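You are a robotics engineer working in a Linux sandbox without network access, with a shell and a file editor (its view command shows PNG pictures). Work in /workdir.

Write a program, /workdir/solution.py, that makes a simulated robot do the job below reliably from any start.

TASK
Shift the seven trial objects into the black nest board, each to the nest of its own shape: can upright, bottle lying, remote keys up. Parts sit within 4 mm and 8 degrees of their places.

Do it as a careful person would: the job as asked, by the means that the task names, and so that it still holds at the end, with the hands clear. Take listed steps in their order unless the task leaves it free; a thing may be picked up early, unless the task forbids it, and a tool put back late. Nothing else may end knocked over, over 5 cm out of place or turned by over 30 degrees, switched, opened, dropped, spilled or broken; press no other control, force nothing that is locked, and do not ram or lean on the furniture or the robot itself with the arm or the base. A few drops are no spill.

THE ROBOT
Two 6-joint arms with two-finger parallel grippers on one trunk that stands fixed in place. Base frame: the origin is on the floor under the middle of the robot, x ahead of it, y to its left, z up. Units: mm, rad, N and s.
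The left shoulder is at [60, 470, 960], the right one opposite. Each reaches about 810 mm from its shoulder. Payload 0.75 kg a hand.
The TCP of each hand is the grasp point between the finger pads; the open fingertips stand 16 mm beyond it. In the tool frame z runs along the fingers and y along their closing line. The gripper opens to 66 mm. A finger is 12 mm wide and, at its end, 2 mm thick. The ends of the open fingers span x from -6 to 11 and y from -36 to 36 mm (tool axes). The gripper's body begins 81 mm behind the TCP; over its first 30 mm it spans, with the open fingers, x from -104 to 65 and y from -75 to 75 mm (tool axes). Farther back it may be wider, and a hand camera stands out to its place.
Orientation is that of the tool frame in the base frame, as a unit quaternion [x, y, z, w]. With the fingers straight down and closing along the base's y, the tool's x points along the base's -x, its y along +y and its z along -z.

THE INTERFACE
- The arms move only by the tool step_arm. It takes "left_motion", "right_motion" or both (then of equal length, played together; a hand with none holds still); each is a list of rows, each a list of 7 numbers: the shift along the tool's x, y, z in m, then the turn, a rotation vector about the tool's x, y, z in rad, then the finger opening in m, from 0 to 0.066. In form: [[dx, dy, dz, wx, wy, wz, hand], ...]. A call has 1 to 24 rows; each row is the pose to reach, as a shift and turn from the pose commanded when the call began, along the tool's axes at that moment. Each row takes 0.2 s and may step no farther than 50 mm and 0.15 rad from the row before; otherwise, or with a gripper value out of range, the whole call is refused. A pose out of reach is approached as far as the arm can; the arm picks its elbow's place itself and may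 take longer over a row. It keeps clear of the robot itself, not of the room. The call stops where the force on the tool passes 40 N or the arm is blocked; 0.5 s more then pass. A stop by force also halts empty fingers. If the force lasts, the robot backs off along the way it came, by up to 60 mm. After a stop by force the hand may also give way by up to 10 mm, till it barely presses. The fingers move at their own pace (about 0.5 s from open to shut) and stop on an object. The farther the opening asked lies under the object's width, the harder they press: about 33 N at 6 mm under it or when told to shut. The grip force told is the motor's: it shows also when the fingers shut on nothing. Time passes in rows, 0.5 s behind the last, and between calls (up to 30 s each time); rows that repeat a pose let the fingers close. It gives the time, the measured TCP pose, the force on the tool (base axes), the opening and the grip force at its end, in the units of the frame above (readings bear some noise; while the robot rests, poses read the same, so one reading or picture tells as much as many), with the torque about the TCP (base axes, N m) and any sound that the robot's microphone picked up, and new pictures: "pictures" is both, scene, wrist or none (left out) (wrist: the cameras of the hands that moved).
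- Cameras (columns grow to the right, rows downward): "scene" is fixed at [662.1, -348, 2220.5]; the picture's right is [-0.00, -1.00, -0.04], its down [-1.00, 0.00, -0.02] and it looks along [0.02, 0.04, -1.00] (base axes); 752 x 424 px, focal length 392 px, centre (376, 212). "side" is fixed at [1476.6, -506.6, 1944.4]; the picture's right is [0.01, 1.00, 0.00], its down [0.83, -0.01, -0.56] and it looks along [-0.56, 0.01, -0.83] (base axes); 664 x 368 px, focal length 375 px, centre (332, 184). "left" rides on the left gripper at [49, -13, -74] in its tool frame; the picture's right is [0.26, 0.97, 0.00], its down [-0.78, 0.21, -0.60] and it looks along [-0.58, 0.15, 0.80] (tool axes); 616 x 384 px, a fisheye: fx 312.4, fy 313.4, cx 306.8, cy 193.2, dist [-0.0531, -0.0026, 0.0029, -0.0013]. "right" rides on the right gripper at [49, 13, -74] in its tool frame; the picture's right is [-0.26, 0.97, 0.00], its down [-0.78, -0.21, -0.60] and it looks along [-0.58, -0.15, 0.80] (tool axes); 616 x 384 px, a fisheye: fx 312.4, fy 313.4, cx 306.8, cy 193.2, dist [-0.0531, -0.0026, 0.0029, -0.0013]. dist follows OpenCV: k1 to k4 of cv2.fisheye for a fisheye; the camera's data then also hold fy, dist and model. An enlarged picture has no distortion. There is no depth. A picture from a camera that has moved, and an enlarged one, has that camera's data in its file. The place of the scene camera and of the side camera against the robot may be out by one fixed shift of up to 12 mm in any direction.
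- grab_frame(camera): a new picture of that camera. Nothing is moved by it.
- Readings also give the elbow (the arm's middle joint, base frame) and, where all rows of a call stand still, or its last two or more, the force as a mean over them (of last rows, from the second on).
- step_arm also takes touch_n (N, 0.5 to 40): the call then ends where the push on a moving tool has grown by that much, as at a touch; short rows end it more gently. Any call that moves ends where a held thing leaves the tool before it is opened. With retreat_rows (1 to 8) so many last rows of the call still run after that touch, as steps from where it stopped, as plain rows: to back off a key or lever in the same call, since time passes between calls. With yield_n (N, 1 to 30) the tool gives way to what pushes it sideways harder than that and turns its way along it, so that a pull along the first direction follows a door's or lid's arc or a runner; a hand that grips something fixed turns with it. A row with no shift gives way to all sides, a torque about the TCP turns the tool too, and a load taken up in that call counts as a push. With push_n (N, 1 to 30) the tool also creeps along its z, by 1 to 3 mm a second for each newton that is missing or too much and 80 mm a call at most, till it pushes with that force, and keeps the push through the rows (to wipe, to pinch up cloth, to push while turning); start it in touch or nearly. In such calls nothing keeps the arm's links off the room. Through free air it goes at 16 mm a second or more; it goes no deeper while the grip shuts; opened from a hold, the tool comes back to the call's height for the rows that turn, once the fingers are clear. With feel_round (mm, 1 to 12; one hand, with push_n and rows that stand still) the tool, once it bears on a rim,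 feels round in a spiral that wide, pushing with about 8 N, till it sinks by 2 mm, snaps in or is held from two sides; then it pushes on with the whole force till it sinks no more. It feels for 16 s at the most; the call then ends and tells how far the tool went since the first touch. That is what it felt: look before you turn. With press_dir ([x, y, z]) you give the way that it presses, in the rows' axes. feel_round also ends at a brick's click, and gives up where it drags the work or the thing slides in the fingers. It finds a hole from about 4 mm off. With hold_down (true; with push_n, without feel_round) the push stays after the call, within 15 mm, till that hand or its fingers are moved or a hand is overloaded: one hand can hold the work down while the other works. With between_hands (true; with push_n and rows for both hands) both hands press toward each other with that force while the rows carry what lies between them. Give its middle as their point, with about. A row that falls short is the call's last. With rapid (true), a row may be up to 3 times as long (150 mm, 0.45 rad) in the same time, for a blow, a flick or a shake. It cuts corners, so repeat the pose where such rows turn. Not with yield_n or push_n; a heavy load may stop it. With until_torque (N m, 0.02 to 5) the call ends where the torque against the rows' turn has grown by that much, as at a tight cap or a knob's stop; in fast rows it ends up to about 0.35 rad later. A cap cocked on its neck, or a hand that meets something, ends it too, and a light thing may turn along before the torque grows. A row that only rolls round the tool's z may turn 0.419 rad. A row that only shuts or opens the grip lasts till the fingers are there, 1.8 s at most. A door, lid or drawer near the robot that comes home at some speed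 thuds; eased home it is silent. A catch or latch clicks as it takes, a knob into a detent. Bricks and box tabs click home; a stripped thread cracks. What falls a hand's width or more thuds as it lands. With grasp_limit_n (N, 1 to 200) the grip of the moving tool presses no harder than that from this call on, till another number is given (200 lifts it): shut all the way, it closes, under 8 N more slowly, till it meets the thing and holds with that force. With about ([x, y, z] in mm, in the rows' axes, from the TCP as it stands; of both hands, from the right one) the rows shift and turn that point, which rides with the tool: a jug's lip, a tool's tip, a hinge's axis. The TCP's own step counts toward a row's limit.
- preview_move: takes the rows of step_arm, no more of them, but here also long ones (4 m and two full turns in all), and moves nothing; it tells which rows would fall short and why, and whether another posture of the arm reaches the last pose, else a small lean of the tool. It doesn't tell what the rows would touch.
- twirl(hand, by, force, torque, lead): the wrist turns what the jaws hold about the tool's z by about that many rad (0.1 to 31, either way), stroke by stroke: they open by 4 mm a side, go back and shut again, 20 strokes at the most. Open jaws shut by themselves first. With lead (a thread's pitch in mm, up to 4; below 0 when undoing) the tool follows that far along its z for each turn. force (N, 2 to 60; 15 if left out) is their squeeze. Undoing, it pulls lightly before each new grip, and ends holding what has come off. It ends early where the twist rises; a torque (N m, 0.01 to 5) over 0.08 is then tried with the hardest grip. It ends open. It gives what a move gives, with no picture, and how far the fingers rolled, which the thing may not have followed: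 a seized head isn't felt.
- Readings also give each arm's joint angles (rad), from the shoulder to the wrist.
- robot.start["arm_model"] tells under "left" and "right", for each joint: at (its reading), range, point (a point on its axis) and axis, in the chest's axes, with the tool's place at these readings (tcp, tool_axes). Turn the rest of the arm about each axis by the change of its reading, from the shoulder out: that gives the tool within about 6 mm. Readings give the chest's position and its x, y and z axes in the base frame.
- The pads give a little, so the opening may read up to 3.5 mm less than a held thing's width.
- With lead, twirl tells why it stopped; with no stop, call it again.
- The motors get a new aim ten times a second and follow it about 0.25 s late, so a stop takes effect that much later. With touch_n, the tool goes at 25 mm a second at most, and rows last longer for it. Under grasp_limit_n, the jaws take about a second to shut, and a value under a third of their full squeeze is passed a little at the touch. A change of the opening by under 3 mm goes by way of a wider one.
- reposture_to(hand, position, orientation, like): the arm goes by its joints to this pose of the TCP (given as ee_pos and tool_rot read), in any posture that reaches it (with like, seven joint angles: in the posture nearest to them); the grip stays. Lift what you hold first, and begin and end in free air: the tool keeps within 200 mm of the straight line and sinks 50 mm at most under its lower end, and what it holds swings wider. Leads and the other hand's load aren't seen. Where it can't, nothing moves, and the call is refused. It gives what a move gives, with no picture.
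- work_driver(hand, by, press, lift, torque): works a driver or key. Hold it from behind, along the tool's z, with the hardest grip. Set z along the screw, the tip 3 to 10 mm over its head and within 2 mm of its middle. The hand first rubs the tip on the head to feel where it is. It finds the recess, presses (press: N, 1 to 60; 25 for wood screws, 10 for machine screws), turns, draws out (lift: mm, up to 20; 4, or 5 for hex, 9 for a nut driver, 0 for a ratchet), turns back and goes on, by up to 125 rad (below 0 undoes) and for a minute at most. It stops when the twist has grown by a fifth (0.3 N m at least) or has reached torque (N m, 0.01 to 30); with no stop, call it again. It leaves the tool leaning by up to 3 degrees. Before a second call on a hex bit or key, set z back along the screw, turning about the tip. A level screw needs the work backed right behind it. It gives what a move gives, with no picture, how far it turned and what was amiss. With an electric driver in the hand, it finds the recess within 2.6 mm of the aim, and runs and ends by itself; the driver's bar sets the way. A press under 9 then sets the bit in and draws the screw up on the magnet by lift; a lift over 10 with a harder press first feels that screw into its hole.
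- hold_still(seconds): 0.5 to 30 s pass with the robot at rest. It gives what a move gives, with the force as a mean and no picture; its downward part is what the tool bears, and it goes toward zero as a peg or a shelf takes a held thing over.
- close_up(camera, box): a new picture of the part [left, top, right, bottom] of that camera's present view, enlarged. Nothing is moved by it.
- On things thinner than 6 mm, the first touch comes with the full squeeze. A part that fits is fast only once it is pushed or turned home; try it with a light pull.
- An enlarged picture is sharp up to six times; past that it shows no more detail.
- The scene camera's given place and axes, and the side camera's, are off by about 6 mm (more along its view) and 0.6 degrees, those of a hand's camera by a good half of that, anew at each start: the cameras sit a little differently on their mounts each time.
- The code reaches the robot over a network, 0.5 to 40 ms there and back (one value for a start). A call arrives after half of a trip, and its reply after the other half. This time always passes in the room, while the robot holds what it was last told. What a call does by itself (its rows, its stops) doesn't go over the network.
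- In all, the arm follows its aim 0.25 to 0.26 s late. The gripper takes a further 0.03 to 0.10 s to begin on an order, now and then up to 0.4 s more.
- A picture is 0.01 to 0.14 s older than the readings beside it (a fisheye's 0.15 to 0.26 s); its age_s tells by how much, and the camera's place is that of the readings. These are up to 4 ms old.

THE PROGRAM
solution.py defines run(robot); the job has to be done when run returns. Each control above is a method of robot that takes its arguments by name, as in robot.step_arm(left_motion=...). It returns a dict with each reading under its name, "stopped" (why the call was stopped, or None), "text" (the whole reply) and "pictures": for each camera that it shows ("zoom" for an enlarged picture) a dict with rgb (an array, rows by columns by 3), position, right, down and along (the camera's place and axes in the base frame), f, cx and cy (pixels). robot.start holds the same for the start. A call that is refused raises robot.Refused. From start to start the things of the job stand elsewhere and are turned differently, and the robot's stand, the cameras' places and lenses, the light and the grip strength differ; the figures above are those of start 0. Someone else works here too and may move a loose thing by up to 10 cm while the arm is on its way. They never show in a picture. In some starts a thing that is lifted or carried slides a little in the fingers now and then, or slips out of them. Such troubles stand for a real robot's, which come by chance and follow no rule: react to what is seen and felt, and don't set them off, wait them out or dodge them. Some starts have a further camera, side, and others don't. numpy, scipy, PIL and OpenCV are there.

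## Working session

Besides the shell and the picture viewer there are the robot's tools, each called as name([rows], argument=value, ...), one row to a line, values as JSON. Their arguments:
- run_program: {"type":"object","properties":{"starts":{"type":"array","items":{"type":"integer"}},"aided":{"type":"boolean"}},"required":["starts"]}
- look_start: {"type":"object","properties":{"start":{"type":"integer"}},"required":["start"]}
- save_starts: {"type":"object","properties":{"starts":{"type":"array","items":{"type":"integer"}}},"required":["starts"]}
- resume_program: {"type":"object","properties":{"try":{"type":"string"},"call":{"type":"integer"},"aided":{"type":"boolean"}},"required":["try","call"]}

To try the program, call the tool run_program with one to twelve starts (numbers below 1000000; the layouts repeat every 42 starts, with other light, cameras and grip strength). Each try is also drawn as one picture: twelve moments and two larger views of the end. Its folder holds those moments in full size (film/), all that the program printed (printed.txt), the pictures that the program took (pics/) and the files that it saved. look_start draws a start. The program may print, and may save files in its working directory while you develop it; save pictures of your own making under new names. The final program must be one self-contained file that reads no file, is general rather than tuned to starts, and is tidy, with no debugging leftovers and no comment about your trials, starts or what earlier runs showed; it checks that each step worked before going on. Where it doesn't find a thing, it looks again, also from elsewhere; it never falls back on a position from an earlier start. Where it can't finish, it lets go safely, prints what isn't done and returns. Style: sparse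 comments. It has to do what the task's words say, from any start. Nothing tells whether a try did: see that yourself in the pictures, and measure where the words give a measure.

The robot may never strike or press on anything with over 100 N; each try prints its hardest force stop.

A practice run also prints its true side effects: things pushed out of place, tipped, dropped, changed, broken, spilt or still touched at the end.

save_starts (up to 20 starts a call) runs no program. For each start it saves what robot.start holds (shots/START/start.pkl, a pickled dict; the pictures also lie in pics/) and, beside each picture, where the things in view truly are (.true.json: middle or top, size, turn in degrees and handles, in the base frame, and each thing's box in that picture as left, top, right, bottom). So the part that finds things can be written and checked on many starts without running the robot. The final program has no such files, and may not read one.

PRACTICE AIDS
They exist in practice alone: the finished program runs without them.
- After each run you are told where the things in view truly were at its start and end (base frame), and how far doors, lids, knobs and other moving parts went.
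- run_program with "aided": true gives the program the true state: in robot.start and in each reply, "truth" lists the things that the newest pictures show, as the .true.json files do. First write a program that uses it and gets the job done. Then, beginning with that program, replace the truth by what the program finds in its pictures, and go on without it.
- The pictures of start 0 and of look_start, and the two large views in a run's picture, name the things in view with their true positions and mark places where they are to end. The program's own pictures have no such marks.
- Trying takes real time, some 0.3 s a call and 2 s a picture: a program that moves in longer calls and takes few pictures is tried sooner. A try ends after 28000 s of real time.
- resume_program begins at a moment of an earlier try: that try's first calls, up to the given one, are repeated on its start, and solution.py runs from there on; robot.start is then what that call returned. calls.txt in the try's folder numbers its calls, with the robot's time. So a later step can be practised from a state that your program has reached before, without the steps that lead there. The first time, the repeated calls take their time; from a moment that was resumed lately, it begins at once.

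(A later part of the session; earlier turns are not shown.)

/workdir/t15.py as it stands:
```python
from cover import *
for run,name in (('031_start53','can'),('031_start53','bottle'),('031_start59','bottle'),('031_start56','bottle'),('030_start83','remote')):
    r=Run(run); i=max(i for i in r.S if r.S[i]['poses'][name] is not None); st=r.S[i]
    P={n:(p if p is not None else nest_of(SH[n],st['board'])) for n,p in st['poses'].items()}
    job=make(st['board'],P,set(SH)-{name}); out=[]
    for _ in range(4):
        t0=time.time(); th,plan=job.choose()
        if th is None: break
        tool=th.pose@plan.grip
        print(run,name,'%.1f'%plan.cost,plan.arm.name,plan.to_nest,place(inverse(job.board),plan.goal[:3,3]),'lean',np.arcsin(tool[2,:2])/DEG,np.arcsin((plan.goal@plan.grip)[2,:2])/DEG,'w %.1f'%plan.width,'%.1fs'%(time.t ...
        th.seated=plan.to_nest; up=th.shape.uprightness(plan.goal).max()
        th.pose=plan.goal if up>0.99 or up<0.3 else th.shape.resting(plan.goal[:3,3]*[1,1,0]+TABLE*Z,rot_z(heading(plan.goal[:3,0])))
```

```bash
cd /workdir; cat src/g_table.py; cat src/e_find.py
```

```text
from f_plan import *
# ---------------------------------------------------------------- what is where

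REACHED = np.array([(x, y, TABLE) for x in (190, 720) for y in (-500, 330)])
STRAY = 125.0
FIXED_DOUBT = spread(8, 8, 10, 0.012, 0.012, 0.012)


class Setback(Exception):
    """Something is not as expected; the table has to be looked over again."""


class Thing:
    """A trial object: its pose if known, where it was last, and how often it has given trouble."""

    def __init__(self, shape):
        self.shape, self.name = shape, shape.name
        self.pose = self.doubt = self.last = None
        self.seated, self.refuted, self.tries = False, False, 0

    def lose(self, refuted=False):
        """Forgets the pose; refuted means that a close look has shown it not to be there."""
        self.last = self.last if self.pose is None else self.pose[:3, 3]
        self.pose, self.seated, self.refuted = None, False, refuted


class Table:
    """Keeps track of the board and the things by the fixed cameras and those on the hands."""

    def __init__(self, robot):
        self.robot = robot
        self.arms = [Arm(robot, 'left'), Arm(robot, 'right')]
        self.things = [Thing(shape) for shape in SHAPES]
        self.board, self.cameras, self.finds = None, {}, 0
        self.arm, self.load, self.held = self.arms[1], None, None

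    def standing(self, but=None):
        return [t for t in self.things if t.pose is not None and t is not self.load and t is not but]

    def relief(self, but=None):
        fixed = [MOUNTING] + [place(self.board, body) for body in BEHIND_BOARD + [BOARD.corners]]
        return Relief(fixed + [place(t.pose, t.shape.corners) for t in self.standing(but)])

    def scenery(self, but=None):
        return [Item(BOARD, self.board)] + [Item(t.shape, t.pose, t.doubt) for t in self.standing(but)]

    def sits(self, shape, pose):
        """Whether a pose is that of the shape in its nest; what is level and down on the floor cannot be far aside."""
        nest, foot = nest_of(shape, self.board), shape.corners.min(0) * Z
        pose = min(pose @ shape.turns, key=lambda turned: norm(twist_to(nest, turned)[3:]))
        turn = 0.8 * angle(pose[:3, 2], Z) if shape.name == 'can' else norm(twist_to(nest, pose)[3:])
        note('sits', shape.name, place(pose, foot) - place(nest, foot), turn / DEG)
        off = place(pose, foot) - place(nest, foot)
        return norm(off[:2]) < 5.5 and abs(off[2]) < 2.5 and turn < 6 * DEG

    def use(self, arm):
        """Parks the other arm, or both."""
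        for other in sorted(self.arms, key=lambda other: other is not self.arm):
            if other is not arm:
                other.park()
        self.arm = arm or self.arm

    def search(self, view, things, askew=False):
        """Looks for things in a view, first where they were; returns those that it does not show."""
        missing = []
        for thing in things:
            shape, others = thing.shape, self.scenery(thing)
            before, bar, new = 0.0, 0.0, None
            if thing.pose is not None:
                old = appraise(view, Item(shape, thing.pose, thing.doubt + flat_doubt(1.5, 1.5)), others, 4, 3, 2, 1)
                before, bar = old.merit, max(old.match + 0.15, shape.fair + 0.12 * (old.seen < 25 or thing.seated))
            if before < shape.fair and bar < 1:
                new = find_shape(view, shape, self.board, others, askew)
                if new is None and askew and thing.pose is not None:
                    new = find_near(view, shape, thing.pose, self.board, others)
            if new and new.merit > bar and (thing.pose is None or norm((new.pose - thing.pose)[:3, 3]) < STRAY):
                thing.pose, thing.seated = new.pose, new.doubt is SEATED_DOUBT
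                doubt = flat_doubt(2, 3) if new.doubt[2, 2] < 1 else loose_doubt(3, 5)
                thing.doubt = SEATED_DOUBT if thing.seated else doubt
                self.finds += 1
                note('found', thing.name, new.merit, before, place(inverse(self.board), new.pose[:3, 3]), new.pose[2, :3], new.doubt[2, 2] ** 0.5)
            elif before < 0.77 * shape.fair:
                missing.append(thing)
        return missing

    # -- fixed cameras

    def fixed_view(self, camera, area):
        picture = self.robot.start['pictures'][camera]
        whole = View(picture, self.cameras.get(camera, camera_pose(picture)))
        flat = np.clip(whole.project(np.r_[area, area + 60 * Z]), 0, whole.size)
        low, high = flat.min(0), flat.max(0)
        if (high - low).min() < 20:
            low, high = (0, 0), whole.size
        zoom = self.robot.close_up(camera=camera, box=[int(v) for v in (*low, *high)])
        return View(zoom['pictures']['zoom'], whole.pose)

    def scan(self, things, areas, askew=False):
        """Looks for things with the fixed cameras; returns those that they do not show."""
        for camera in [name for name in ('scene', 'side') if name in self.robot.start['pictures']]:
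            if camera not in self.cameras:
                view = self.fixed_view(camera, REACHED)
                board, _ = find_board(view, FIXED_DOUBT)
                if board is not None:
                    self.board = board if self.board is None else self.board
                    self.cameras[camera] = self.board @ inverse(board) @ view.pose
                    note('board', camera, board[:3, 3], heading(board[:3, 0]) / DEG)
            for area in areas:
                if things and camera in self.cameras:
                    things = self.search(self.fixed_view(camera, place(self.board, at_height(area, 0))), things, askew)
        return things

    def glance(self):
        """Notes things that have been moved, as far as the arms leave them in sight."""
        things = [thing for thing in self.standing() if not thing.seated]
        if things and 'scene' in self.cameras:
            self.search(self.fixed_view('scene', place(self.board, at_height(AREAS[0], 0))), things)

    # -- hand cameras

    def locate(self, view, roughly=False):
        """Fits the board and the things to a hand's picture and corrects the arm and the things by it.

        Returns the picture placed in the base frame, and whether enough in it was recognised.
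        """
        arm, things = self.arm, self.standing()
        doubt = arm.camera_doubt()
        view = arm.placed(view, [(self.load.shape.solid, inverse(arm.mount) @ self.held.pose)] if self.load else [])
        best, most = None, 150 if roughly else 30
        for widely in (False, True)[roughly:]:
            trial, items = view.moved(view.pose, view.screens), self.scenery()
            if roughly:
                marks = [(place(self.board, point), colour) for point, colour in NEST_MARKS]
                aim_roughly(trial, marks + [(t.pose[:3, 3], t.shape.colour) for t in things if t.name != 'remote'])
            if widely:
                doubt = doubt + spread(2.5, 2.5, 2.5, 0.01, 0.01, 0.01)
                fit(trial, [Item(item.shape, item.pose) for item in items], (36, 28, 20, 14), doubt)
            fit(trial, items, (14, 10, 6), doubt)
            good = [item for item in items if item.seen > 15 and item.match > item.shape.fair - 0.05 + 0.1 * widely]
            support = sum(item.seen * item.match for item in good)
            if support > most and (roughly or not widely or items[0] in good):
                best, most = (trial, items, good, doubt), 1.08 * support
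                if items[0].match > 0.88 or items[0].seen < 40:
                    break
        if best is None:
            note('not located', arm.name, *['%d/%.2f' % (item.seen, item.match) for item in items if item.seen])
            return view, False
        view, items, good, doubt = best
        left = fit(view, good, (5, 4, 3), doubt, [item for item in items if item not in good])
        note('located', arm.name, view is trial and widely, twist_to(arm.tool, view.pose @ inverse(arm.mount)) * [1, 1, 1, 1 / DEG, 1 / DEG, 1 / DEG], *['%s %d/%.2f' % (getattr(m.shape, 'name', 'board')[:3], m.seen, m.match) for m in items if m.seen > 15])
        arm.learn(view.pose, left)
        for thing, item in zip(things, items[1:]):
            if item in good:
                thing.pose, thing.doubt = item.pose, (item.error + item.doubt) / 2 + flat_doubt(0.3, 0.3) / 4
        return view, True

    def overview(self, point, arm=None):
        """A hand's picture of a point of the table from high up, or None; on first use this calibrates the arm."""
        self.use(arm or min(self.arms, key=lambda arm: norm(point - arm.shoulder)))
        arm = self.arm
        way = (point - arm.shoulder) * [1, 1, 0]
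        rot = rot_z(heading(way)) @ rot_y(np.pi - 8 * DEG)
        pose = frame(np.r_[(point - 45 * way / norm(way))[:2], TABLE + 190], rot)
        arm.clear()
        arm.opening = OPEN
        arm.sweep(arm.joints_for(pose)[0])
        view = arm.snap()
        if self.board is None:
            self.board, _ = find_board(arm.placed(view), arm.camera_doubt())
        for roughly in (False, True)[not arm.located:] if self.board is not None else ():
            placed, known = self.locate(view, roughly)
            if known:
                return placed
        return None

    def survey(self):
        """Finds the board and all things, with the fixed cameras and then, if need be, from the hands."""
        self.use(None)
        missing = [thing for thing in self.scan(self.things, AREAS[:1]) if not thing.seated]
        missing += [thing for thing in self.standing() if thing.refuted and norm(thing.pose[:3, 3] - thing.last) < 8]
        for thing in missing:
            thing.lose()
        points = [np.array([x, y, TABLE]) for x, y in ((380, -200), (400, 120), (440, -60), (500, 170), (330, -330))]
        for point in [thing.last for thing in missing if thing.last is not None][:2] + points:
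            view = self.overview(point) if missing else None
            missing = self.search(view, missing, True) if view else missing
        if missing:
            self.use(None)
            missing = self.scan(missing, AREAS, True)
        note('missing', [thing.name for thing in missing])

    def prepare(self, arm):
        """Makes an arm ready for close work."""
        self.use(arm)
        for x, y in ((0, 170), (-20, 100), (20, 230), (-40, 30)):
            if not (arm.calibrated and arm.located):
                view = self.overview(place(self.board, [x, y + 30 * arm.side, 0]), arm)
                if view:
                    self.search(view, self.standing())
        if not (arm.calibrated and arm.located):
            raise Setback('the hand camera does not recognise the table')
        if not arm.synced:
            arm.clear()
            arm.posture(arm.q)

    def sight(self, thing):
        """Takes a hand's picture and tells whether it shows a thing; the others in it are checked as well."""
        view, _ = self.locate(self.arm.snap())
        shown = not self.search(view, [thing], True)
        self.search(view, [other for other in self.standing(thing) if not other.seated])
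        if shown:
            thing.seated = self.sits(thing.shape, thing.pose)
        elif len(visible(view, Item(thing.shape, thing.pose), self.scenery(thing))) > 25:
            thing.tries += 1
            thing.lose(refuted=True)
            raise Setback('the %s is not where it was' % thing.name)
        return shown

    def review(self):
        """Looks over the filled board from a hand; tells whether all things are in their nests."""
        unseen = self.standing()
        for x, y in ((0, -70), (0, 70), (-40, -130), (40, 130)):
            view = self.overview(place(self.board, [x, y, 0]), self.arms[1]) if unseen or x == 0 else None
            if view:
                missing = self.search(view, self.standing(), True)
                unseen = [thing for thing in unseen if thing in missing]
        for thing in unseen:
            thing.lose(refuted=True)
        for thing in self.standing():
            thing.seated = self.sits(thing.shape, thing.pose)
        return all(thing.seated for thing in self.things)

    def forget(self):
        """Starts afresh with all that has been measured."""
        self.board, self.cameras = None, {}
        for thing in self.things:
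            thing.lose()
        for arm in self.arms:
            arm.error, arm.doubt, arm.calibrated = np.zeros(15), ARM_DOUBT, False
from d_arm import *
# ---------------------------------------------------------------- finding things

NEST_MARKS = [(pose[:3, 3], colour) for _, pose, colour in BOARD.nests.values() if colour != BRIGHT]
BARE_BOARD = np.array([(x, y, BOARD_TOP) for x in (5, 80) for y in range(-130, 131, 52)])
# Where the things may be, in the board's frame: beside the board, and on or round it.
AREAS = [np.array([(x0, y0), (x1, y0), (x1, y1), (x0, y1)], float)
         for x0, x1, y0, y1 in ((-150, 225, 125, 455), (-150, 140, -230, 180))]
# Height of the lowest point, tilts tried and handicap: on the table, on the board, and in or on something.
LIES = [(TABLE, (0,), 0.0), (TABLE + BOARD_TOP, (0,), 0.04), (TABLE + 8, (0, 0.4), 0.08)]
GRIPPED_DOUBT = spread(1.8, 1.2, 1.8, 1.5 * DEG, 2 * DEG, 1.5 * DEG)
SWUNG_DOUBT = spread(4, 1.2, 4, 3 * DEG, 7 * DEG, 3 * DEG)
SEATED_DOUBT = spread(1.2, 1.2, 0.7, DEG, DEG, 1.8 * DEG)


def flat_doubt(mm, degrees):
    return spread(mm, mm, 0.2, 0.003, 0.003, degrees * DEG)


def loose_doubt(mm, degrees):
    return spread(mm, mm, mm, degrees * DEG, degrees * DEG, degrees * DEG)


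def heading(v):
    return np.arctan2(v[1], v[0])


def reaches_for(view, point, *mm):
    return [max(2.4, r * view.f / norm(point - view.eye)) for r in mm]


def nest_of(shape, board):
    return board @ BOARD.nests[shape.name][1] @ shape.resting(0 * Z, np.eye(3))


def hollow_of(shape, board):
    outline, pose, _ = BOARD.nests[shape.name]
    return place(board @ pose, at_height(grown(outline, 3), 0, BOARD_TOP - NEST_FLOOR))


def find_board(view, camera_doubt):
    """The board, by pairs of its coloured nests; the view's pose is corrected on it."""
    blobs = {}
    for _, colour in NEST_MARKS:
        points, areas = view.blobs(colour, TABLE + 10)
        blobs[colour] = points[(areas > 120) & (areas < 5000)][:25]
    guesses = []
    for (a, first), (b, second) in itertools.combinations(NEST_MARKS, 2):
        for p, q in itertools.product(blobs[first], blobs[second]):
            if norm(a - b) > 100 and abs(norm(p - q) / norm(a - b) - 1) < 0.12:
                rot = rot_z(heading(q - p) - heading(b - a))
                guesses.append(frame([*((p + q - rot @ (a + b)) / 2)[:2], TABLE], rot))

    def likeness(pose):
        dark = view.tint(place(pose, BARE_BOARD), DARK) > 0.6
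        return sum(view.tint(place(pose, [point]), colour)[0] for point, colour in NEST_MARKS) + 3 * dark.mean()

    for pose in sorted(guesses, key=likeness, reverse=True)[:4]:
        board, view.pose = Item(BOARD, pose, flat_doubt(20, 6)), view.prior
        left = fit(view, [board], reaches_for(view, pose[:3, 3], 14, 10, 6, 4, 3, 2, 1.5), camera_doubt)
        if board.match > 0.5 and board.seen > 100:
            return board.pose, left
    view.pose = view.prior
    return None, None


def agreement(view, item, others, reach):
    samples = visible(view, item, others)
    if len(samples) < 12:
        return 0.0
    offset, found = view.edges(samples, reach)
    return (found * np.exp(-(offset / reach) ** 2)).mean()


class Patch:
    """A coarse grid over part of a view that tells, for each cell, of edges in eight directions and of a colour."""

    HALF, SHIFT = 66, 18

    def __init__(self, view, point, colour):
        self.view, self.middle = view, view.project(point)
        self.pitch = max(1.0, 1.5 * view.f / ((point - view.eye) @ view.pose[:3, 2]))
        steps = np.arange(-3 * self.HALF - 1, 3 * self.HALF + 2) * self.pitch / 3
        rgb = view.read(self.middle + np.stack(np.meshgrid(steps, steps), -1))
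        rgb = cv2.resize(rgb, (2 * self.HALF + 1,) * 2, interpolation=cv2.INTER_AREA)
        down, right = np.gradient(rgb / 0.05, axis=(0, 1)) / (norm(rgb)[..., None] + 0.15)
        total = np.hypot(norm(down), norm(right)) + 1e-6
        maps = [norm(right * np.cos(a) + down * np.sin(a)) for a in np.arange(8) * np.pi / 8]
        maps = [cv2.dilate(np.minimum(m, 1) * (m / total) ** 6, np.ones((3, 3))) for m in maps]
        maps = [np.pad(cv2.GaussianBlur(m, (0, 0), 0.8), self.SHIFT) for m in maps + [tints(rgb)[..., colour]]]
        self.windows = np.lib.stride_tricks.sliding_window_view(np.float32(maps), (2 * self.SHIFT + 1,) * 2, (1, 2))

    def mean(self, layers, points):
        cells = (self.view.project(points) - self.middle) / self.pitch + self.HALF + 0.5
        x, y = np.clip(cells, 0, 2 * self.HALF).astype(int).T
        return self.windows[layers, y, x].mean(0)

    def slide(self, shape, pose, others):
        """How well a shape can be made to suit the patch by a level shift, and its pose then."""
        samples = visible(self.view, Item(shape, pose), others)
        if len(samples) < 15:
            return 0.0, pose
        samples = samples[::len(samples) // 100 + 1]
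        directions = np.round(np.arctan2(samples[:, 4], samples[:, 3]) * 8 / np.pi).astype(int) % 8
        score = self.mean(directions, samples[:, :3]) + 0.3 * shape.solidly * self.mean(8, place(pose, shape.core))
        shift = (np.array(np.unravel_index(score.argmax(), score.shape)[::-1]) - self.SHIFT) * self.pitch
        middle = self.view.ground(self.view.project(pose[None, :3, 3]) + shift, pose[2, 3])[0]
        return score.max(), frame(middle, pose[:3, :3])


def appraise(view, item, others, *mm):
    """Fits a shape and gives it a merit: the share of its edges that the picture bears out, less for a wrong colour."""
    fit(view, [item], reaches_for(view, item.pose[:3, 3], *mm), others=others)
    core = place(item.pose, item.shape.core)
    core = core[in_sight(view, core, item, [other for other in others if other.shape is not BOARD])]
    colour = view.tint(core, item.shape.colour).mean() if item.shape.solidly and len(core) else 1
    item.merit = item.match * min(1, 0.3 + 1.3 * colour) * min(1, item.seen / 25)
    return item


def fit_round(view, shape, pixel, floor, tilts, others):
    """The best fits of a shape whose colour shows at a pixel and whose lowest point is at about a given height."""
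    patch, guesses = Patch(view, view.ground(pixel, floor + 25)[0], shape.colour), []
    for rot in np.vstack([shape.attitudes(tilt) for tilt in tilts]):
        pose = shape.resting(floor * Z, rot)
        mark = place(pose, shape.core.mean(0))
        guesses.append(patch.slide(shape, shifted(pose, view.ground(pixel, mark[2])[0] - mark), others))
    guesses.sort(key=lambda guess: -guess[0])
    doubt = loose_doubt(6, 12) if any(tilts) else flat_doubt(8, 12)
    items = [Item(shape, pose, doubt) for _, pose in guesses[:4 * len(tilts)]]
    return [appraise(view, item, others, 5, 4, 3, 2, 1.3, 0.9) for item in items]


def off_limits(points, board):
    return np.min([beyond(area, place(inverse(board), points)[..., :2]) for area in AREAS], 0)


def has_room(item, board, others):
    points = place(item.pose, np.vstack([item.shape.corners * k for k in (1, 0.6, 0.2)]))
    inside = [-other.shape.solid.gap(other.pose, points).min() for other in others]
    sunk = BOARD.sunk(place(inverse(board), points))
    return max([sunk, off_limits(item.pose[:3, 3], board), *inside]) < 4 and (sunk > -8 or item.doubt[2, 2] > 1)


def seeds(view, shape, board, askew):
    """Pixels at which the shape's colour shows; beside its nest, that colour may run into the nest's own."""
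    height, found = place(shape.resting(TABLE * Z, np.eye(3)), shape.core.mean(0))[2], []
    for but in ([], [hollow_of(shape, board)])[:1 + askew]:
        points, areas = view.blobs(shape.colour, height, but)
        likely = (off_limits(points, board) < 20) & (areas > (150 if but else 25)) & (areas < shape.area)
        points = points[likely][np.argsort(-areas[likely])[:6]]
        found += [point for point in points if all(norm(point - other) > 8 for other in found)]
    return [view.project(point[None]) for point in found]


def find_shape(view, shape, board, others, askew=True):
    """The best fit of a shape in its nest or round the patches of its colour, on the table or else askew, or None."""
    pixels = seeds(view, shape, board, askew)
    nests = {name: (place(board, pose[:3, 3]), agreement(view, Item(Board([name]), board), others[1:], 3))
             for name, (_, pose, colour) in BOARD.nests.items() if colour == shape.colour or name == shape.name}
    best, bar = None, shape.fair
    seated = appraise(view, Item(shape, nest_of(shape, board), SEATED_DOUBT), others, 3, 2, 1.3, 0.9)
    if seated.merit > max(bar, nests[shape.name][1] + 0.1):
        best, bar = seated, seated.merit
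    for (floor, tilts, handicap), pixel in itertools.product(LIES if askew else LIES[:1], pixels):
        near = [looks for nest, looks in nests.values() if norm(view.ground(pixel, nest[2] + 5) - nest) < 16]
        empty = max(near, default=0)
        if max(bar + handicap, empty) < shape.fair + 0.2:
            for item in fit_round(view, shape, pixel, floor, tilts, others):
                score = item.merit - handicap - 0.07 * (shape.uprightness(item.pose).max() < 0.7)
                if score > bar and item.merit > empty and has_room(item, board, others[1:]):
                    best, bar = item, score
    return best


def find_near(view, shape, pose, board, others):
    """The best fit of a shape that lies askew within about a centimetre of a pose away from its nest, or None."""
    if norm((pose - nest_of(shape, board))[:3, 3]) < 16:
        return None
    items = [Item(shape, shifted(pose, by), loose_doubt(8, 10)) for by in 7 * np.r_[np.eye(3), -np.eye(3)]]
    items = [appraise(view, item, others, 14, 11, 8, 6, 4, 3, 2, 1) for item in items]
    return max((item for item in items if has_room(item, board, others[1:])), key=lambda item: item.merit, default=None)


def fit_held(view, held, usual, down, others=()):
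    """Where a held shape sits in the tool's frame: as before, unless a slid or swung pose suits clearly better."""
    def moved(slide, swing, doubt):
        pose = frame(PAD + slide * down, rot_y(swing * DEG)) @ frame(-PAD) @ held.prior
        return Item(held.shape, pose, doubt + np.pad(9 * np.outer(down, down), (0, 3)))

    def fitted(item, reach):
        fit(view, [item], np.geomspace(reach, 3, 6), others=others)
        return item

    def score(item):
        change = twist_to(held.prior, item.pose)
        handicap = min(0.2, 0.03 + 0.012 * norm(change[:3]) + 0.8 * norm(change[3:])) * (item is not held)
        return item.match * min(1, 1.5 * item.seen / max(held.seen, 1)) - handicap

    fit(view, [held], (4, 3), others=others)
    found = [held]
    if held.match < usual - 0.05:
        for first, reach in ((-4, 8), (-6, 18)):
            found += [fitted(moved(slide, 0, GRIPPED_DOUBT), reach) for slide in range(first, 25, 4)]
    if max(item.match for item in found) < usual - 0.12:
        swung = [moved(slide, side * swing, SWUNG_DOUBT)
                 for slide in range(0, 21, 4) for side in (1, -1) for swing in (5, 13, 22, 32, 45)]
        found += [fitted(item, 18) for item in sorted(swung, key=lambda item: -agreement(view, item, others, 12))[:8]]
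    return max(found, key=score)


def aim_roughly(view, marks):
    """Turns the view's camera till the coloured marks fall on their colours."""
    sweep = np.arange(-10, 10.1, 1.0) * DEG
    turns = Rotation.from_rotvec(list(itertools.product(sweep, sweep, sweep[::4]))).as_matrix()
    layers = cv2.GaussianBlur(view.layers[..., :4], (0, 0), 4), cv2.GaussianBlur(view.layers[..., 4:], (0, 0), 4)
    layers, scores = np.dstack(layers), np.zeros(len(turns))
    for point, colour in marks:
        local = (point - view.eye) @ view.pose[:3, :3] @ turns
        flat = view.middle + view.f * local[:, :2] / np.maximum(local[:, 2:], 1)
        inside = view.shows(flat)
        scores[inside] += layers[flat[inside, 1].astype(int), flat[inside, 0].astype(int), colour]
    view.pose = view.pose @ frame(rot=turns[(scores - 2 * (3 - np.trace(turns, axis1=1, axis2=2))).argmax()])
```

```bash
cd /workdir; cat src/d_arm.py; cat cover.py; cat cover2.py; python3 t15.py
```

```text
from c_shapes import *
# ---------------------------------------------------------------- arms

UPPER, BEND, FORE, HAND, STRETCH = 305.85, 0.196, 300.0, 199.8, 598.0
MOUNTS = {'left': frame([48.6, -13, -74.5], spin([-0.5435, -0.4187, 1.2644])),
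          'right': frame([48.5, 12.8, -74.5], spin([-0.448, -0.5827, 1.7594]))}
WRIST_BOX = [100, 0, 516, 260]
OPEN = 66.0
TIP, PAD = np.array([4.2, 0, 16]), np.array([4.2, 0, 9])
# Each joint rests within a dead band round its command: the band's middle and half width.
SAG = np.array([0, 23, 4, 0, 1, 0]) / 1000
SLACK = np.array([3.2, 20, 5, 2.7, 4.5, 4]) / 1000
STILL = np.array([1, 2.5, 2.5, 2, 2, 2.5]) / 1000
ARM_DOUBT = spread(0.02, 0.012, 0.015, 0.05, 0.05, 0.06, 15, 15, 3, 1.5, 1.5, 1.5, 0.003, 0.003, 0.003)
# Cuts through a finger: z, then its span in x and, from the gripping face outward, in y.
FINGER = np.array([(16, -0.8, 9.2, -0.1, 1.7), (-24, -14.7, 17.2, 3.7, 19.2),
                   (-45, -27, 27, 4, 27), (-70, -29, 29, 4, 27)])


def finger_corners(opening, side, cuts=FINGER):
    return np.array([(x, side * (opening / 2 + y), cut[0]) for cut in cuts for x in cut[1:3] for y in cut[3:]])


class Fingertips:
    solid = None

    def __init__(self, opening):
        self.opening = opening

    def samples(self, view, pose):
        rims = np.vstack([view.outline(finger_corners(self.opening, side, FINGER[:2]), DARK, 4) for side in (1, -1)])
        return rims[rims[:, 2] > -14]


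class Stopped(Exception):
    """A motion ended early."""


class Arm:
    """An arm, moved in true poses: it learns how they differ from its readings and leads its joints' friction."""

    def __init__(self, robot, name):
        self.robot, self.name = robot, name
        self.side = 1 if name == 'left' else -1
        self.shoulder = np.array([60, 470 * self.side, 960.0])
        self.mount = MOUNTS[name]
        # Offsets of the six joints, of the shoulder's place, and of the tool on the wrist.
        self.error, self.doubt = np.zeros(15), ARM_DOUBT
        self.read(robot.start)
        self.aim, self.sag, self.way = self.q, SAG, np.zeros(6)
        self.opening, self.seen_at = OPEN, self.tool
        self.synced = self.calibrated = self.parked = False
        self.brightest, self.looks = 0, 0

    def read(self, reply):
        self.q = np.delete(reply[self.name + '_joint angles'], 2)
        self.width = reply[self.name + '_width']

    def forward(self, q):
        base = rot_z(-self.side * q[0])
        fore = base @ rot_y(q[1] + q[2])
        wrist = self.shoulder + UPPER * (base @ rot_y(q[1] + BEND))[:, 2] + FORE * fore[:, 2]
        rot = fore @ rot_z(-self.side * q[3]) @ rot_y(q[4]) @ rot_z(-self.side * q[5])
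        return frame(wrist + HAND * rot[:, 2], rot)

    def backward(self, poses):
        """Joint angles for one pose or many, drawn in where out of reach, and the wrist's distance."""
        x, y, z = np.moveaxis(poses[..., :3, 3] - HAND * poses[..., :3, 2] - self.shoulder, -1, 0)
        yaw, far = np.arctan2(y, x), np.sqrt(x * x + y * y + z * z)
        d = np.clip(far, 100, STRETCH)
        slope = np.arccos(np.clip(z / d, -1, 1))
        upper = slope - np.arccos((UPPER ** 2 + d * d - FORE ** 2) / (2 * UPPER * d)) - BEND
        pitch = slope + np.arccos((FORE ** 2 + d * d - UPPER ** 2) / (2 * FORE * d))
        along = np.stack([np.cos(yaw) * np.sin(pitch), np.sin(yaw) * np.sin(pitch), np.cos(pitch)], -1)
        aside = np.stack([-np.sin(yaw), np.cos(yaw), 0 * yaw], -1)
        m = np.stack([np.cross(aside, along), aside, along], -2) @ poses[..., :3, :3]
        roll, twist = np.arctan2(m[..., 1, 2], m[..., 0, 2]), np.arctan2(m[..., 2, 1], -m[..., 2, 0])
        bend = np.arccos(np.clip(m[..., 2, 2], -1, 1))
        return np.stack([-self.side * yaw, upper, pitch - upper, -self.side * roll, bend, -self.side * twist], -1), far

    def tool_at(self, q, error=None):
        error = self.error if error is None else error
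        return shifted(self.forward(q + error[:6]), error[6:9]) @ frame(error[9:12], spin(error[12:]))

    def joints_for(self, poses):
        poses = frame(-self.error[6:9]) @ poses @ inverse(frame(self.error[9:12], spin(self.error[12:])))
        q, far = self.backward(poses)
        return q - self.error[:6], far

    @property
    def tool(self):
        return self.tool_at(self.q)

    @property
    def located(self):
        return self.doubt[4, 4] < 0.02 ** 2

    # -- seeing

    def screens(self):
        return [(Solid(finger_corners(self.width, side)), inverse(self.mount)) for side in (1, -1)]

    def snap(self):
        """A picture whose pose is given in the tool's frame."""
        picture = self.robot.close_up(camera=self.name, box=WRIST_BOX)['pictures']['zoom']
        view = View(picture, self.mount, self.screens())
        if not self.calibrated and self.width > OPEN - 1:
            self.find_mount(view)
        return view

    def placed(self, view, screens=()):
        """The same picture with its pose in the base frame."""
        return view.moved(self.tool @ self.mount, self.screens() + list(screens))

    def find_mount(self, view):
        """Places the camera on the hand by the open fingertips, which stand out in the brightest of its pictures."""
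        view = view.moved(MOUNTS[self.name], ())
        view.rgb = self.brightest = np.maximum(self.brightest, view.rgb)
        tips = Item(Fingertips(self.width), frame())
        fit(view, [tips], (36, 28, 20, 14, 9, 6, 4, 3), spread(3.5, 2.5, 3.5, 0.005, 0.005, 0.005))
        self.looks += 1
        self.calibrated = self.looks > 1 and tips.match > max(0.6, 1 - 0.04 * self.looks)
        if self.calibrated:
            self.mount = view.pose
        note('mount', self.name, tips.seen, tips.match, twist_to(MOUNTS[self.name], view.pose) * [1, 1, 1, 1 / DEG, 1 / DEG, 1 / DEG])

    def slopes(self):
        here = self.tool @ self.mount
        return np.column_stack([twist_to(here, self.tool_at(self.q, self.error + step) @ self.mount)
                                for step in np.eye(15) * 1e-4]) / 1e-4

    def camera_doubt(self):
        moved = twist_to(self.seen_at, self.tool)
        drift = 1 + min(norm(moved[:3]) + 100 * norm(moved[3:]), 300) / 75
        self.doubt = self.doubt + spread(*[0] * 6, 0.3, 0.3, 0.3, 0, 0, 0, 0.0008, 0.0008, 0.0008) * drift ** 2
        self.seen_at = self.tool
        slopes = self.slopes()
        return slopes @ self.doubt @ slopes.T

    def learn(self, camera, left):
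        """Takes in where a picture shows the camera to be, and the covariance left in that."""
        prior = self.error
        for _ in range(3):
            slopes = self.slopes()
            expected = slopes @ self.doubt @ slopes.T
            gain = self.doubt @ slopes.T @ np.linalg.inv(expected)
            self.error = prior + gain @ (twist_to(self.tool @ self.mount, camera) + slopes @ (self.error - prior))
        self.doubt = self.doubt - gain @ (expected - left) @ gain.T
        self.seen_at = self.tool

    # -- moving

    def play(self, aims):
        steps = []
        for a, b in zip([self.aim] + aims, aims):
            move = twist_to(self.forward(a), self.forward(b))
            count = int(max(norm(move[:3]) / 42, norm(move[3:]) / 0.13)) + 1
            steps += list(np.linspace(a, b, count + 1)[1:])
        for first in range(0, len(steps), 24):
            back = inverse(self.forward(self.aim))
            rows = [back @ self.forward(q) for q in steps[first:first + 24]]
            rows = [np.r_[row[:3, 3] / 1000, turn_of(row[:3, :3]), self.opening / 1000].tolist() for row in rows]
            reply = self.robot.step_arm(**{self.name + '_motion': rows})
            self.read(reply)
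            self.aim = steps[first + len(rows) - 1]
            if reply['stopped']:
                self.aim, self.way, self.synced = self.q, np.zeros(6), False
                raise Stopped(reply['stopped'])
            if 'out of reach' in reply['text']:
                self.aim, self.way, self.synced = self.q - SAG, np.zeros(6), False
                return

    def follow(self, path):
        """Goes through joint angles, first taking up the slack of each joint that turns back."""
        self.parked = False
        aims, at, aim = [], self.q, self.aim
        if abs(path[-1] - at).max() > 0.4:
            self.sag = SAG
        for q in path:
            moving = abs(q - at) > STILL
            way = np.where(moving, np.sign(q - at), self.way)
            lead = way * SLACK - self.sag
            if (way != self.way).any():
                aims.append(np.where(way != self.way, at + lead - 0.15 * way * SLACK, aim))
            at, self.way = np.where(moving, q, at), way
            aim = np.where(moving, at + lead, aim)
            aims.append(aim)
        self.play(aims + [aim] * 2)
        self.synced = self.synced and abs(self.q - at).max() < 0.045
        self.sag = self.sag + np.clip(0.45 * moving * (self.q - at), -2 * SLACK, 2 * SLACK)

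    def move(self, pose, step=20.0):
        """Goes straight to a pose near by."""
        start = self.tool
        twist = twist_to(start, pose)
        count = int(max(norm(twist[:3]) / step, norm(twist[3:]) / 0.1)) + 1
        self.follow([self.joints_for(twisted(start, twist * k / count))[0] for k in range(1, count + 1)])

    def sweep(self, q):
        """Goes to far joint angles, all joints moving evenly."""
        far = norm(self.forward(q)[:3, 3] - self.forward(self.q)[:3, 3])
        self.follow(list(np.linspace(self.q, q, int(max(far / 25, abs(q - self.q).max() / 0.1)) + 2)[1:]))

    def rise(self, height):
        self.move(shifted(self.tool, height * Z), 12)

    def clear(self):
        """Rises above all that is on the table."""
        if self.tool[2, 3] < TABLE + 170:
            self.move(shifted(self.tool, (TABLE + 180 - self.tool[2, 3]) * Z))

    def set_opening(self, opening):
        self.opening = min(opening, OPEN)
        self.play([self.aim] * 3)

    def posture(self, q):
        """Goes by the joints through free air, after which the commanded pose is known exactly."""
        pose, joints = self.forward(q), np.insert(q, 2, 0)
        try:
            reply = self.robot.reposture_to(hand=self.name, position=pose[:3, 3].tolist(), like=joints.tolist(),
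                                            orientation=Rotation.from_matrix(pose[:3, :3]).as_quat().tolist())
        except self.robot.Refused:
            self.sweep(q)
            return
        self.read(reply)
        self.aim, self.sag, self.way = q, SAG, np.zeros(6)
        self.synced = not reply['stopped']
        if reply['stopped']:
            self.aim = self.q
            raise Stopped(reply['stopped'])

    def park(self):
        if not self.parked:
            self.clear()
            self.posture(self.backward(frame([270, 590 * self.side, 1010], rot_y(np.pi)))[0])
            self.parked = True
            if not self.looks:
                self.snap()
from dev import *
from h_job import *
import sys,time
L=pickle.load(open('/workdir/layouts.pkl','rb'))
class FakeArm(Arm):
    def __init__(s,name):
        s.name=name; s.side=1 if name=='left' else -1; s.shoulder=np.array([60,470*s.side,960.0]); s.error=np.zeros(15)
def make(board,poses,seated):
    job=Job.__new__(Job); job.arms=[FakeArm('left'),FakeArm('right')]; job.things=[Thing(s) for s in SHAPES]; job.board=board; job.load=None
    for t in job.things: t.pose=poses[t.name]; t.seated=t.name in seated
    return job
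def sample(rng,name,mode):
    while True:
        k=rng.choice(list(L)); board,poses=L[k]; sh=SH[name]; a=poses[name][:3,3]; b=nest_of(sh,board)[:3,3]
        if mode=='moved': p=a+rot_z(rng.uniform(0,6.3))@X*rng.uniform(40,100); rot=rot_z(rng.uniform(0,6.3))
        else: p=a+rng.uniform(0,1)*(b-a)+rng.normal(0,35 if name!='can' else 60,3); rot=rot_z(rng.uniform(0,6.3))@sh.rests[-1]
        pose=sh.resting(np.r_[p[:2],TABLE],rot); loc=place(inverse(board)@pose,sh.corners)
        if beyond(TABLE_EDGES,place(inverse(board),pose[:3,3])[None,:2])[0]>-10: continue
        fixed=Relief([place(board,b) for b in BEHIND_BOARD+[BOARD.corners]]); pts=place(pose,np.vstack([sh.corners*k for k in (1,.6,.2)])); pts[:,2]=TABLE+1
        if fixed.under(fixed.tight,pts).max()>0: continue
        P={n:nest_of(SH[n],board) for n in poses}; P[name]=pose
        return k,board,P
if __name__=='__main__':
    rng=np.random.default_rng(int(sys.argv[3]) if len(sys.argv)>3 else 0); mode=sys.argv[1]
    for sh in SHAPES:
        if mode=='lying' and (len(sh.rests)<2 or sh.name=='cube'): continue
        bad=[];t0=time.time();costs=[];tips=0
        for i in range(int(sys.argv[2])):
            k,board,P=sample(rng,sh.name,mode); job=make(board,P,set(P)-{sh.name}); th,plan=job.choose()
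            if th is None:
                pl=Planner(sh,P[sh.name],job.arms,board,job.relief([t for t in job.things if t.name==sh.name][0]))
                n=sum(np.isfinite(o[3]).sum() for o in pl.offers(SKEWS))
                bad.append('%d:%s%s'%(n,P[sh.name][:2,3].round().astype(int).tolist(),place(inverse(board),P[sh.name][:3,3])[:2].round().astype(int).tolist()))
            else: costs.append(plan.cost); tips+=sh.uprightness(plan.goal).max()<0.99
        print(sh.name,'tips',tips,'none:',len(bad),'cost',np.percentile(costs,[50,90]).round(1) if costs else '','%.1fs'%((time.time()-t0)/int(sys.argv[2])),' '.join(bad[:8]).replace(', ',','),flush=True)
from cover import *
def play(job):
    out=[]
    for _ in range(14):
        th,plan=job.choose()
        if th is None: break
        out.append((th.name,plan.cost,plan.to_nest)); th.seated=plan.to_nest
        th.pose=plan.goal if th.shape.uprightness(plan.goal).max()>0.99 else th.shape.resting(plan.goal[:3,3]*[1,1,0]+TABLE*Z,np.eye(3))
    return out,[t.name for t in job.things if not t.seated]
if sys.argv[1]=='all':
    for k in sorted(L)[int(sys.argv[2])::2]:
        board,P=L[k]; out,left=play(make(board,dict(P),set()))
        print('%d:%d/%.1f%s'%(k,len(out),max(o[1] for o in out),left or ''),end=' ',flush=True)
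else:
    rng=np.random.default_rng(int(sys.argv[2])); sh=SH['can']; n=0
    while n<int(sys.argv[3]):
        k=rng.choice(list(L)); board,P=L[k]; P=dict(P); job=make(board,P,set()); can=job.things[-1]; relief=job.relief(can)
        p=P['can'][:3,3]+rng.uniform(0,0.5)*(nest_of(sh,board)-P['can'])[:3,3]+rng.normal(0,25,3); a=rng.uniform(0,6.3); rot=rot_z(a)@sh.rests[-1]
        body=np.array([(x,y,z) for z in np.arange(-43,44,4) for x,y in ring(24,23.5)])
        def hit(q): pts=place(sh.resting(np.r_[q[:2],TABLE],rot),body); return relief.under(relief.tight,pts).max()>0
        if hit(p): continue
        for _ in range(100):
            if hit(p+rot_z(a)@Y): break
            p=p+rot_z(a)@Y
        else: continue
        if beyond(TABLE_EDGES,place(inverse(board),p)[None,:2])[0]>-10: continue
        can.pose=sh.resting(np.r_[p[:2],TABLE],rot); n+=1; q=place(inverse(board),p)[:2].round().astype(int).tolist()
        out,left=play(job); print('%.0f'%max(o[1] for o in out) if not left else (int(k),q,round(a/DEG),left),end=' ',flush=True)
031_start53 can 16.2 right False [ 28.64 217.5   26.66] lean [17.95  4.04] [17.95  4.04] w 49.1 9.3s
031_start53 can 7.5 left False [-39.55 195.    44.  ] lean [-35.9    4.04] [50.8   0.01] w 49.2 8.9s
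031_start53 can 0.0 right True [ -44. -116.   50.] lean [0.   0.01] [0.   0.01] w 49.2 1.7s
031_start53 bottle 5.9 right True [50.   75.   23.65] lean [ 5.9  10.61] [  4.76 -32.99] w 35.4 9.0s
031_start59 bottle 5.9 right True [50.   75.   23.65] lean [ 5.88 11.6 ] [  4.73 -33.  ] w 35.6 8.9s
031_start56 bottle 5.9 right True [50.   75.   23.65] lean [ 5.87 11.8 ] [  4.29 -33.01] w 35.0 6.4s
030_start83 remote 0.5 right True [ 50.  -75.   15.5] lean [-6.    0.13] [ 1.26 -0.01] w 32.8 0.1s
```

```bash
cd /workdir; cat src/a_geometry.py; cat x_drop4.py; cat edit.py
```

```text
"""Moves the seven trial objects into their nests in the black board.

Units are mm and rad. Poses are 4x4 matrices in the base frame.
"""
import copy
import functools
import itertools

import cv2
import numpy as np
from scipy.spatial import ConvexHull
from scipy.spatial.transform import Rotation

# ---------------------------------------------------------------- geometry

X, Y, Z = np.eye(3)
DEG = np.pi / 180


def spin(vector):
    return cv2.Rodrigues(np.array(vector, float))[0]


def turn_of(rot):
    return Rotation.from_matrix(rot).as_rotvec()


def rot_y(a):
    c, s = np.cos(a), np.sin(a)
    return np.array([[c, 0, s], [0, 1, 0], [-s, 0, c]])


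def rot_z(a):
    c, s = np.cos(a), np.sin(a)
    return np.array([[c, -s, 0], [s, c, 0], [0, 0, 1]])


def frame(pos=(0, 0, 0), rot=np.eye(3)):
    pose = np.eye(4)
    pose[:3, :3], pose[:3, 3] = rot, pos
    return pose


def inverse(pose):
    return frame(-pose[:3, :3].T @ pose[:3, 3], pose[:3, :3].T)


def place(pose, points):
    return np.asarray(points, float) @ pose[:3, :3].T + pose[:3, 3]


def shifted(pose, shift):
    return frame(pose[:3, 3] + shift, pose[:3, :3])


def twisted(pose, twist):
    return frame(pose[:3, 3] + twist[:3], spin(twist[3:]) @ pose[:3, :3])


def twist_to(start, end):
    return np.r_[end[:3, 3] - start[:3, 3], turn_of(end[:3, :3] @ start[:3, :3].T)]


def norm(v):
    return np.linalg.norm(v, axis=-1)


def angle(a, b):
    return np.arccos(np.clip(a @ b / (norm(a) * norm(b)), -1, 1))


def spread(*sigmas):
    return np.diag(np.square(np.array(sigmas, float)))


def ring(n, rx, ry=None, phase=0.0):
    a = phase + np.arange(n) * 2 * np.pi / n
    return np.c_[rx * np.cos(a), (ry or rx) * np.sin(a)]


def mirrored(half):
    """Counter-clockwise outline from its y > 0 half, listed from +x to -x."""
    half = np.array(half, float)
    return np.r_[half, half[::-1] * [1, -1]]


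def at_height(outline, *heights):
    return np.vstack([np.c_[outline, np.full(len(outline), z)] for z in heights])


def outward(outline):
    side = np.roll(outline, -1, 0) - outline
    return side[:, ::-1] * [1, -1] / norm(side)[:, None]


def grown(outline, by):
    after = outward(outline)
    before = np.roll(after, 1, 0)
    return outline + by * (after + before) / (1 + (after * before).sum(1))[:, None]


def beyond(outline, points):
    """How far 2D points lie outside a convex counter-clockwise outline."""
    normals = outward(outline)
    return (points @ normals.T - (normals * outline).sum(1)).max(-1)


class Solid:
    """A convex body."""

    def __init__(self, corners):
        self.corners = np.array(corners, float)
        self.planes = np.unique(ConvexHull(self.corners).equations.round(4), axis=0)

    def gap(self, pose, points):
        local = (points - pose[:3, 3]) @ pose[:3, :3]
        return (local @ self.planes[:, :3].T + self.planes[:, 3]).max(-1)

    def crossing(self, starts, ways, margin=0.0):
        """Where lines enter and leave the body, in lengths of their directions."""
        height = starts @ self.planes[:, :3].T + self.planes[:, 3] - margin
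        rate = ways @ self.planes[:, :3].T + 1e-9
        t = -height / rate
        return np.where(rate < 0, t, -np.inf).max(-1), np.where(rate > 0, t, np.inf).min(-1)

    def hides(self, pose, eye, points, margin):
        enter, leave = self.crossing(place(inverse(pose), eye), (points - eye) @ pose[:3, :3], margin)
        return np.maximum(enter, 0) < np.minimum(leave, 1)

    def span(self, points, way):
        """The body's width along a direction, over the lines through some points."""
        enter, leave = self.crossing(points, way)
        return max(0, leave[enter < leave].max(initial=-np.inf) - enter[enter < leave].min(initial=np.inf))
_DROPPED=None; _old_watch=Job.watch_load
def _watch_load(job):
    global _DROPPED
    arm=job.arm
    if _DROPPED is None:
        rng=np.random.default_rng(int(abs(job.board[:2,3]).sum()*1e3))
        _DROPPED=set(rng.permutation([s.name for s in SHAPES])[:2])
    nest=nest_of(job.load.shape,job.board)
    if job.load.name not in _DROPPED and norm((arm.tool@job.held.pose-nest)[:2,3])<10:
        _DROPPED.add(job.load.name)
        rng=np.random.default_rng(int(abs(arm.q).sum()*1e4)); a=rng.uniform(0,6.3)
        arm.rise(rng.uniform(10,35))
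        arm.move(shifted(arm.tool,rot_z(a)@X*rng.uniform(4,18)))
        note('SABOTAGE',job.load.name,place(inverse(job.board),(arm.tool@job.held.pose)[:3,3]))
        arm.set_opening(min(OPEN,arm.width+14)); arm.rise(60); arm.set_opening(0)
        raise Stopped('dropped on purpose')
    return _old_watch(job)
Job.watch_load=_watch_load
def sub(f,a,b):
    f='/workdir/src/'+f; s=open(f).read(); assert s.count(a)==1,(f,a,s.count(a)); open(f,'w').write(s.replace(a,b))
def cut(f,a,b,new):
    f='/workdir/src/'+f; s=open(f).read(); assert s.count(a)==1,(f,a,s.count(a)); i=s.index(a); j=s.index(b,i+1) if b else len(s); open(f,'w').write(s[:i]+new+s[j:])
```

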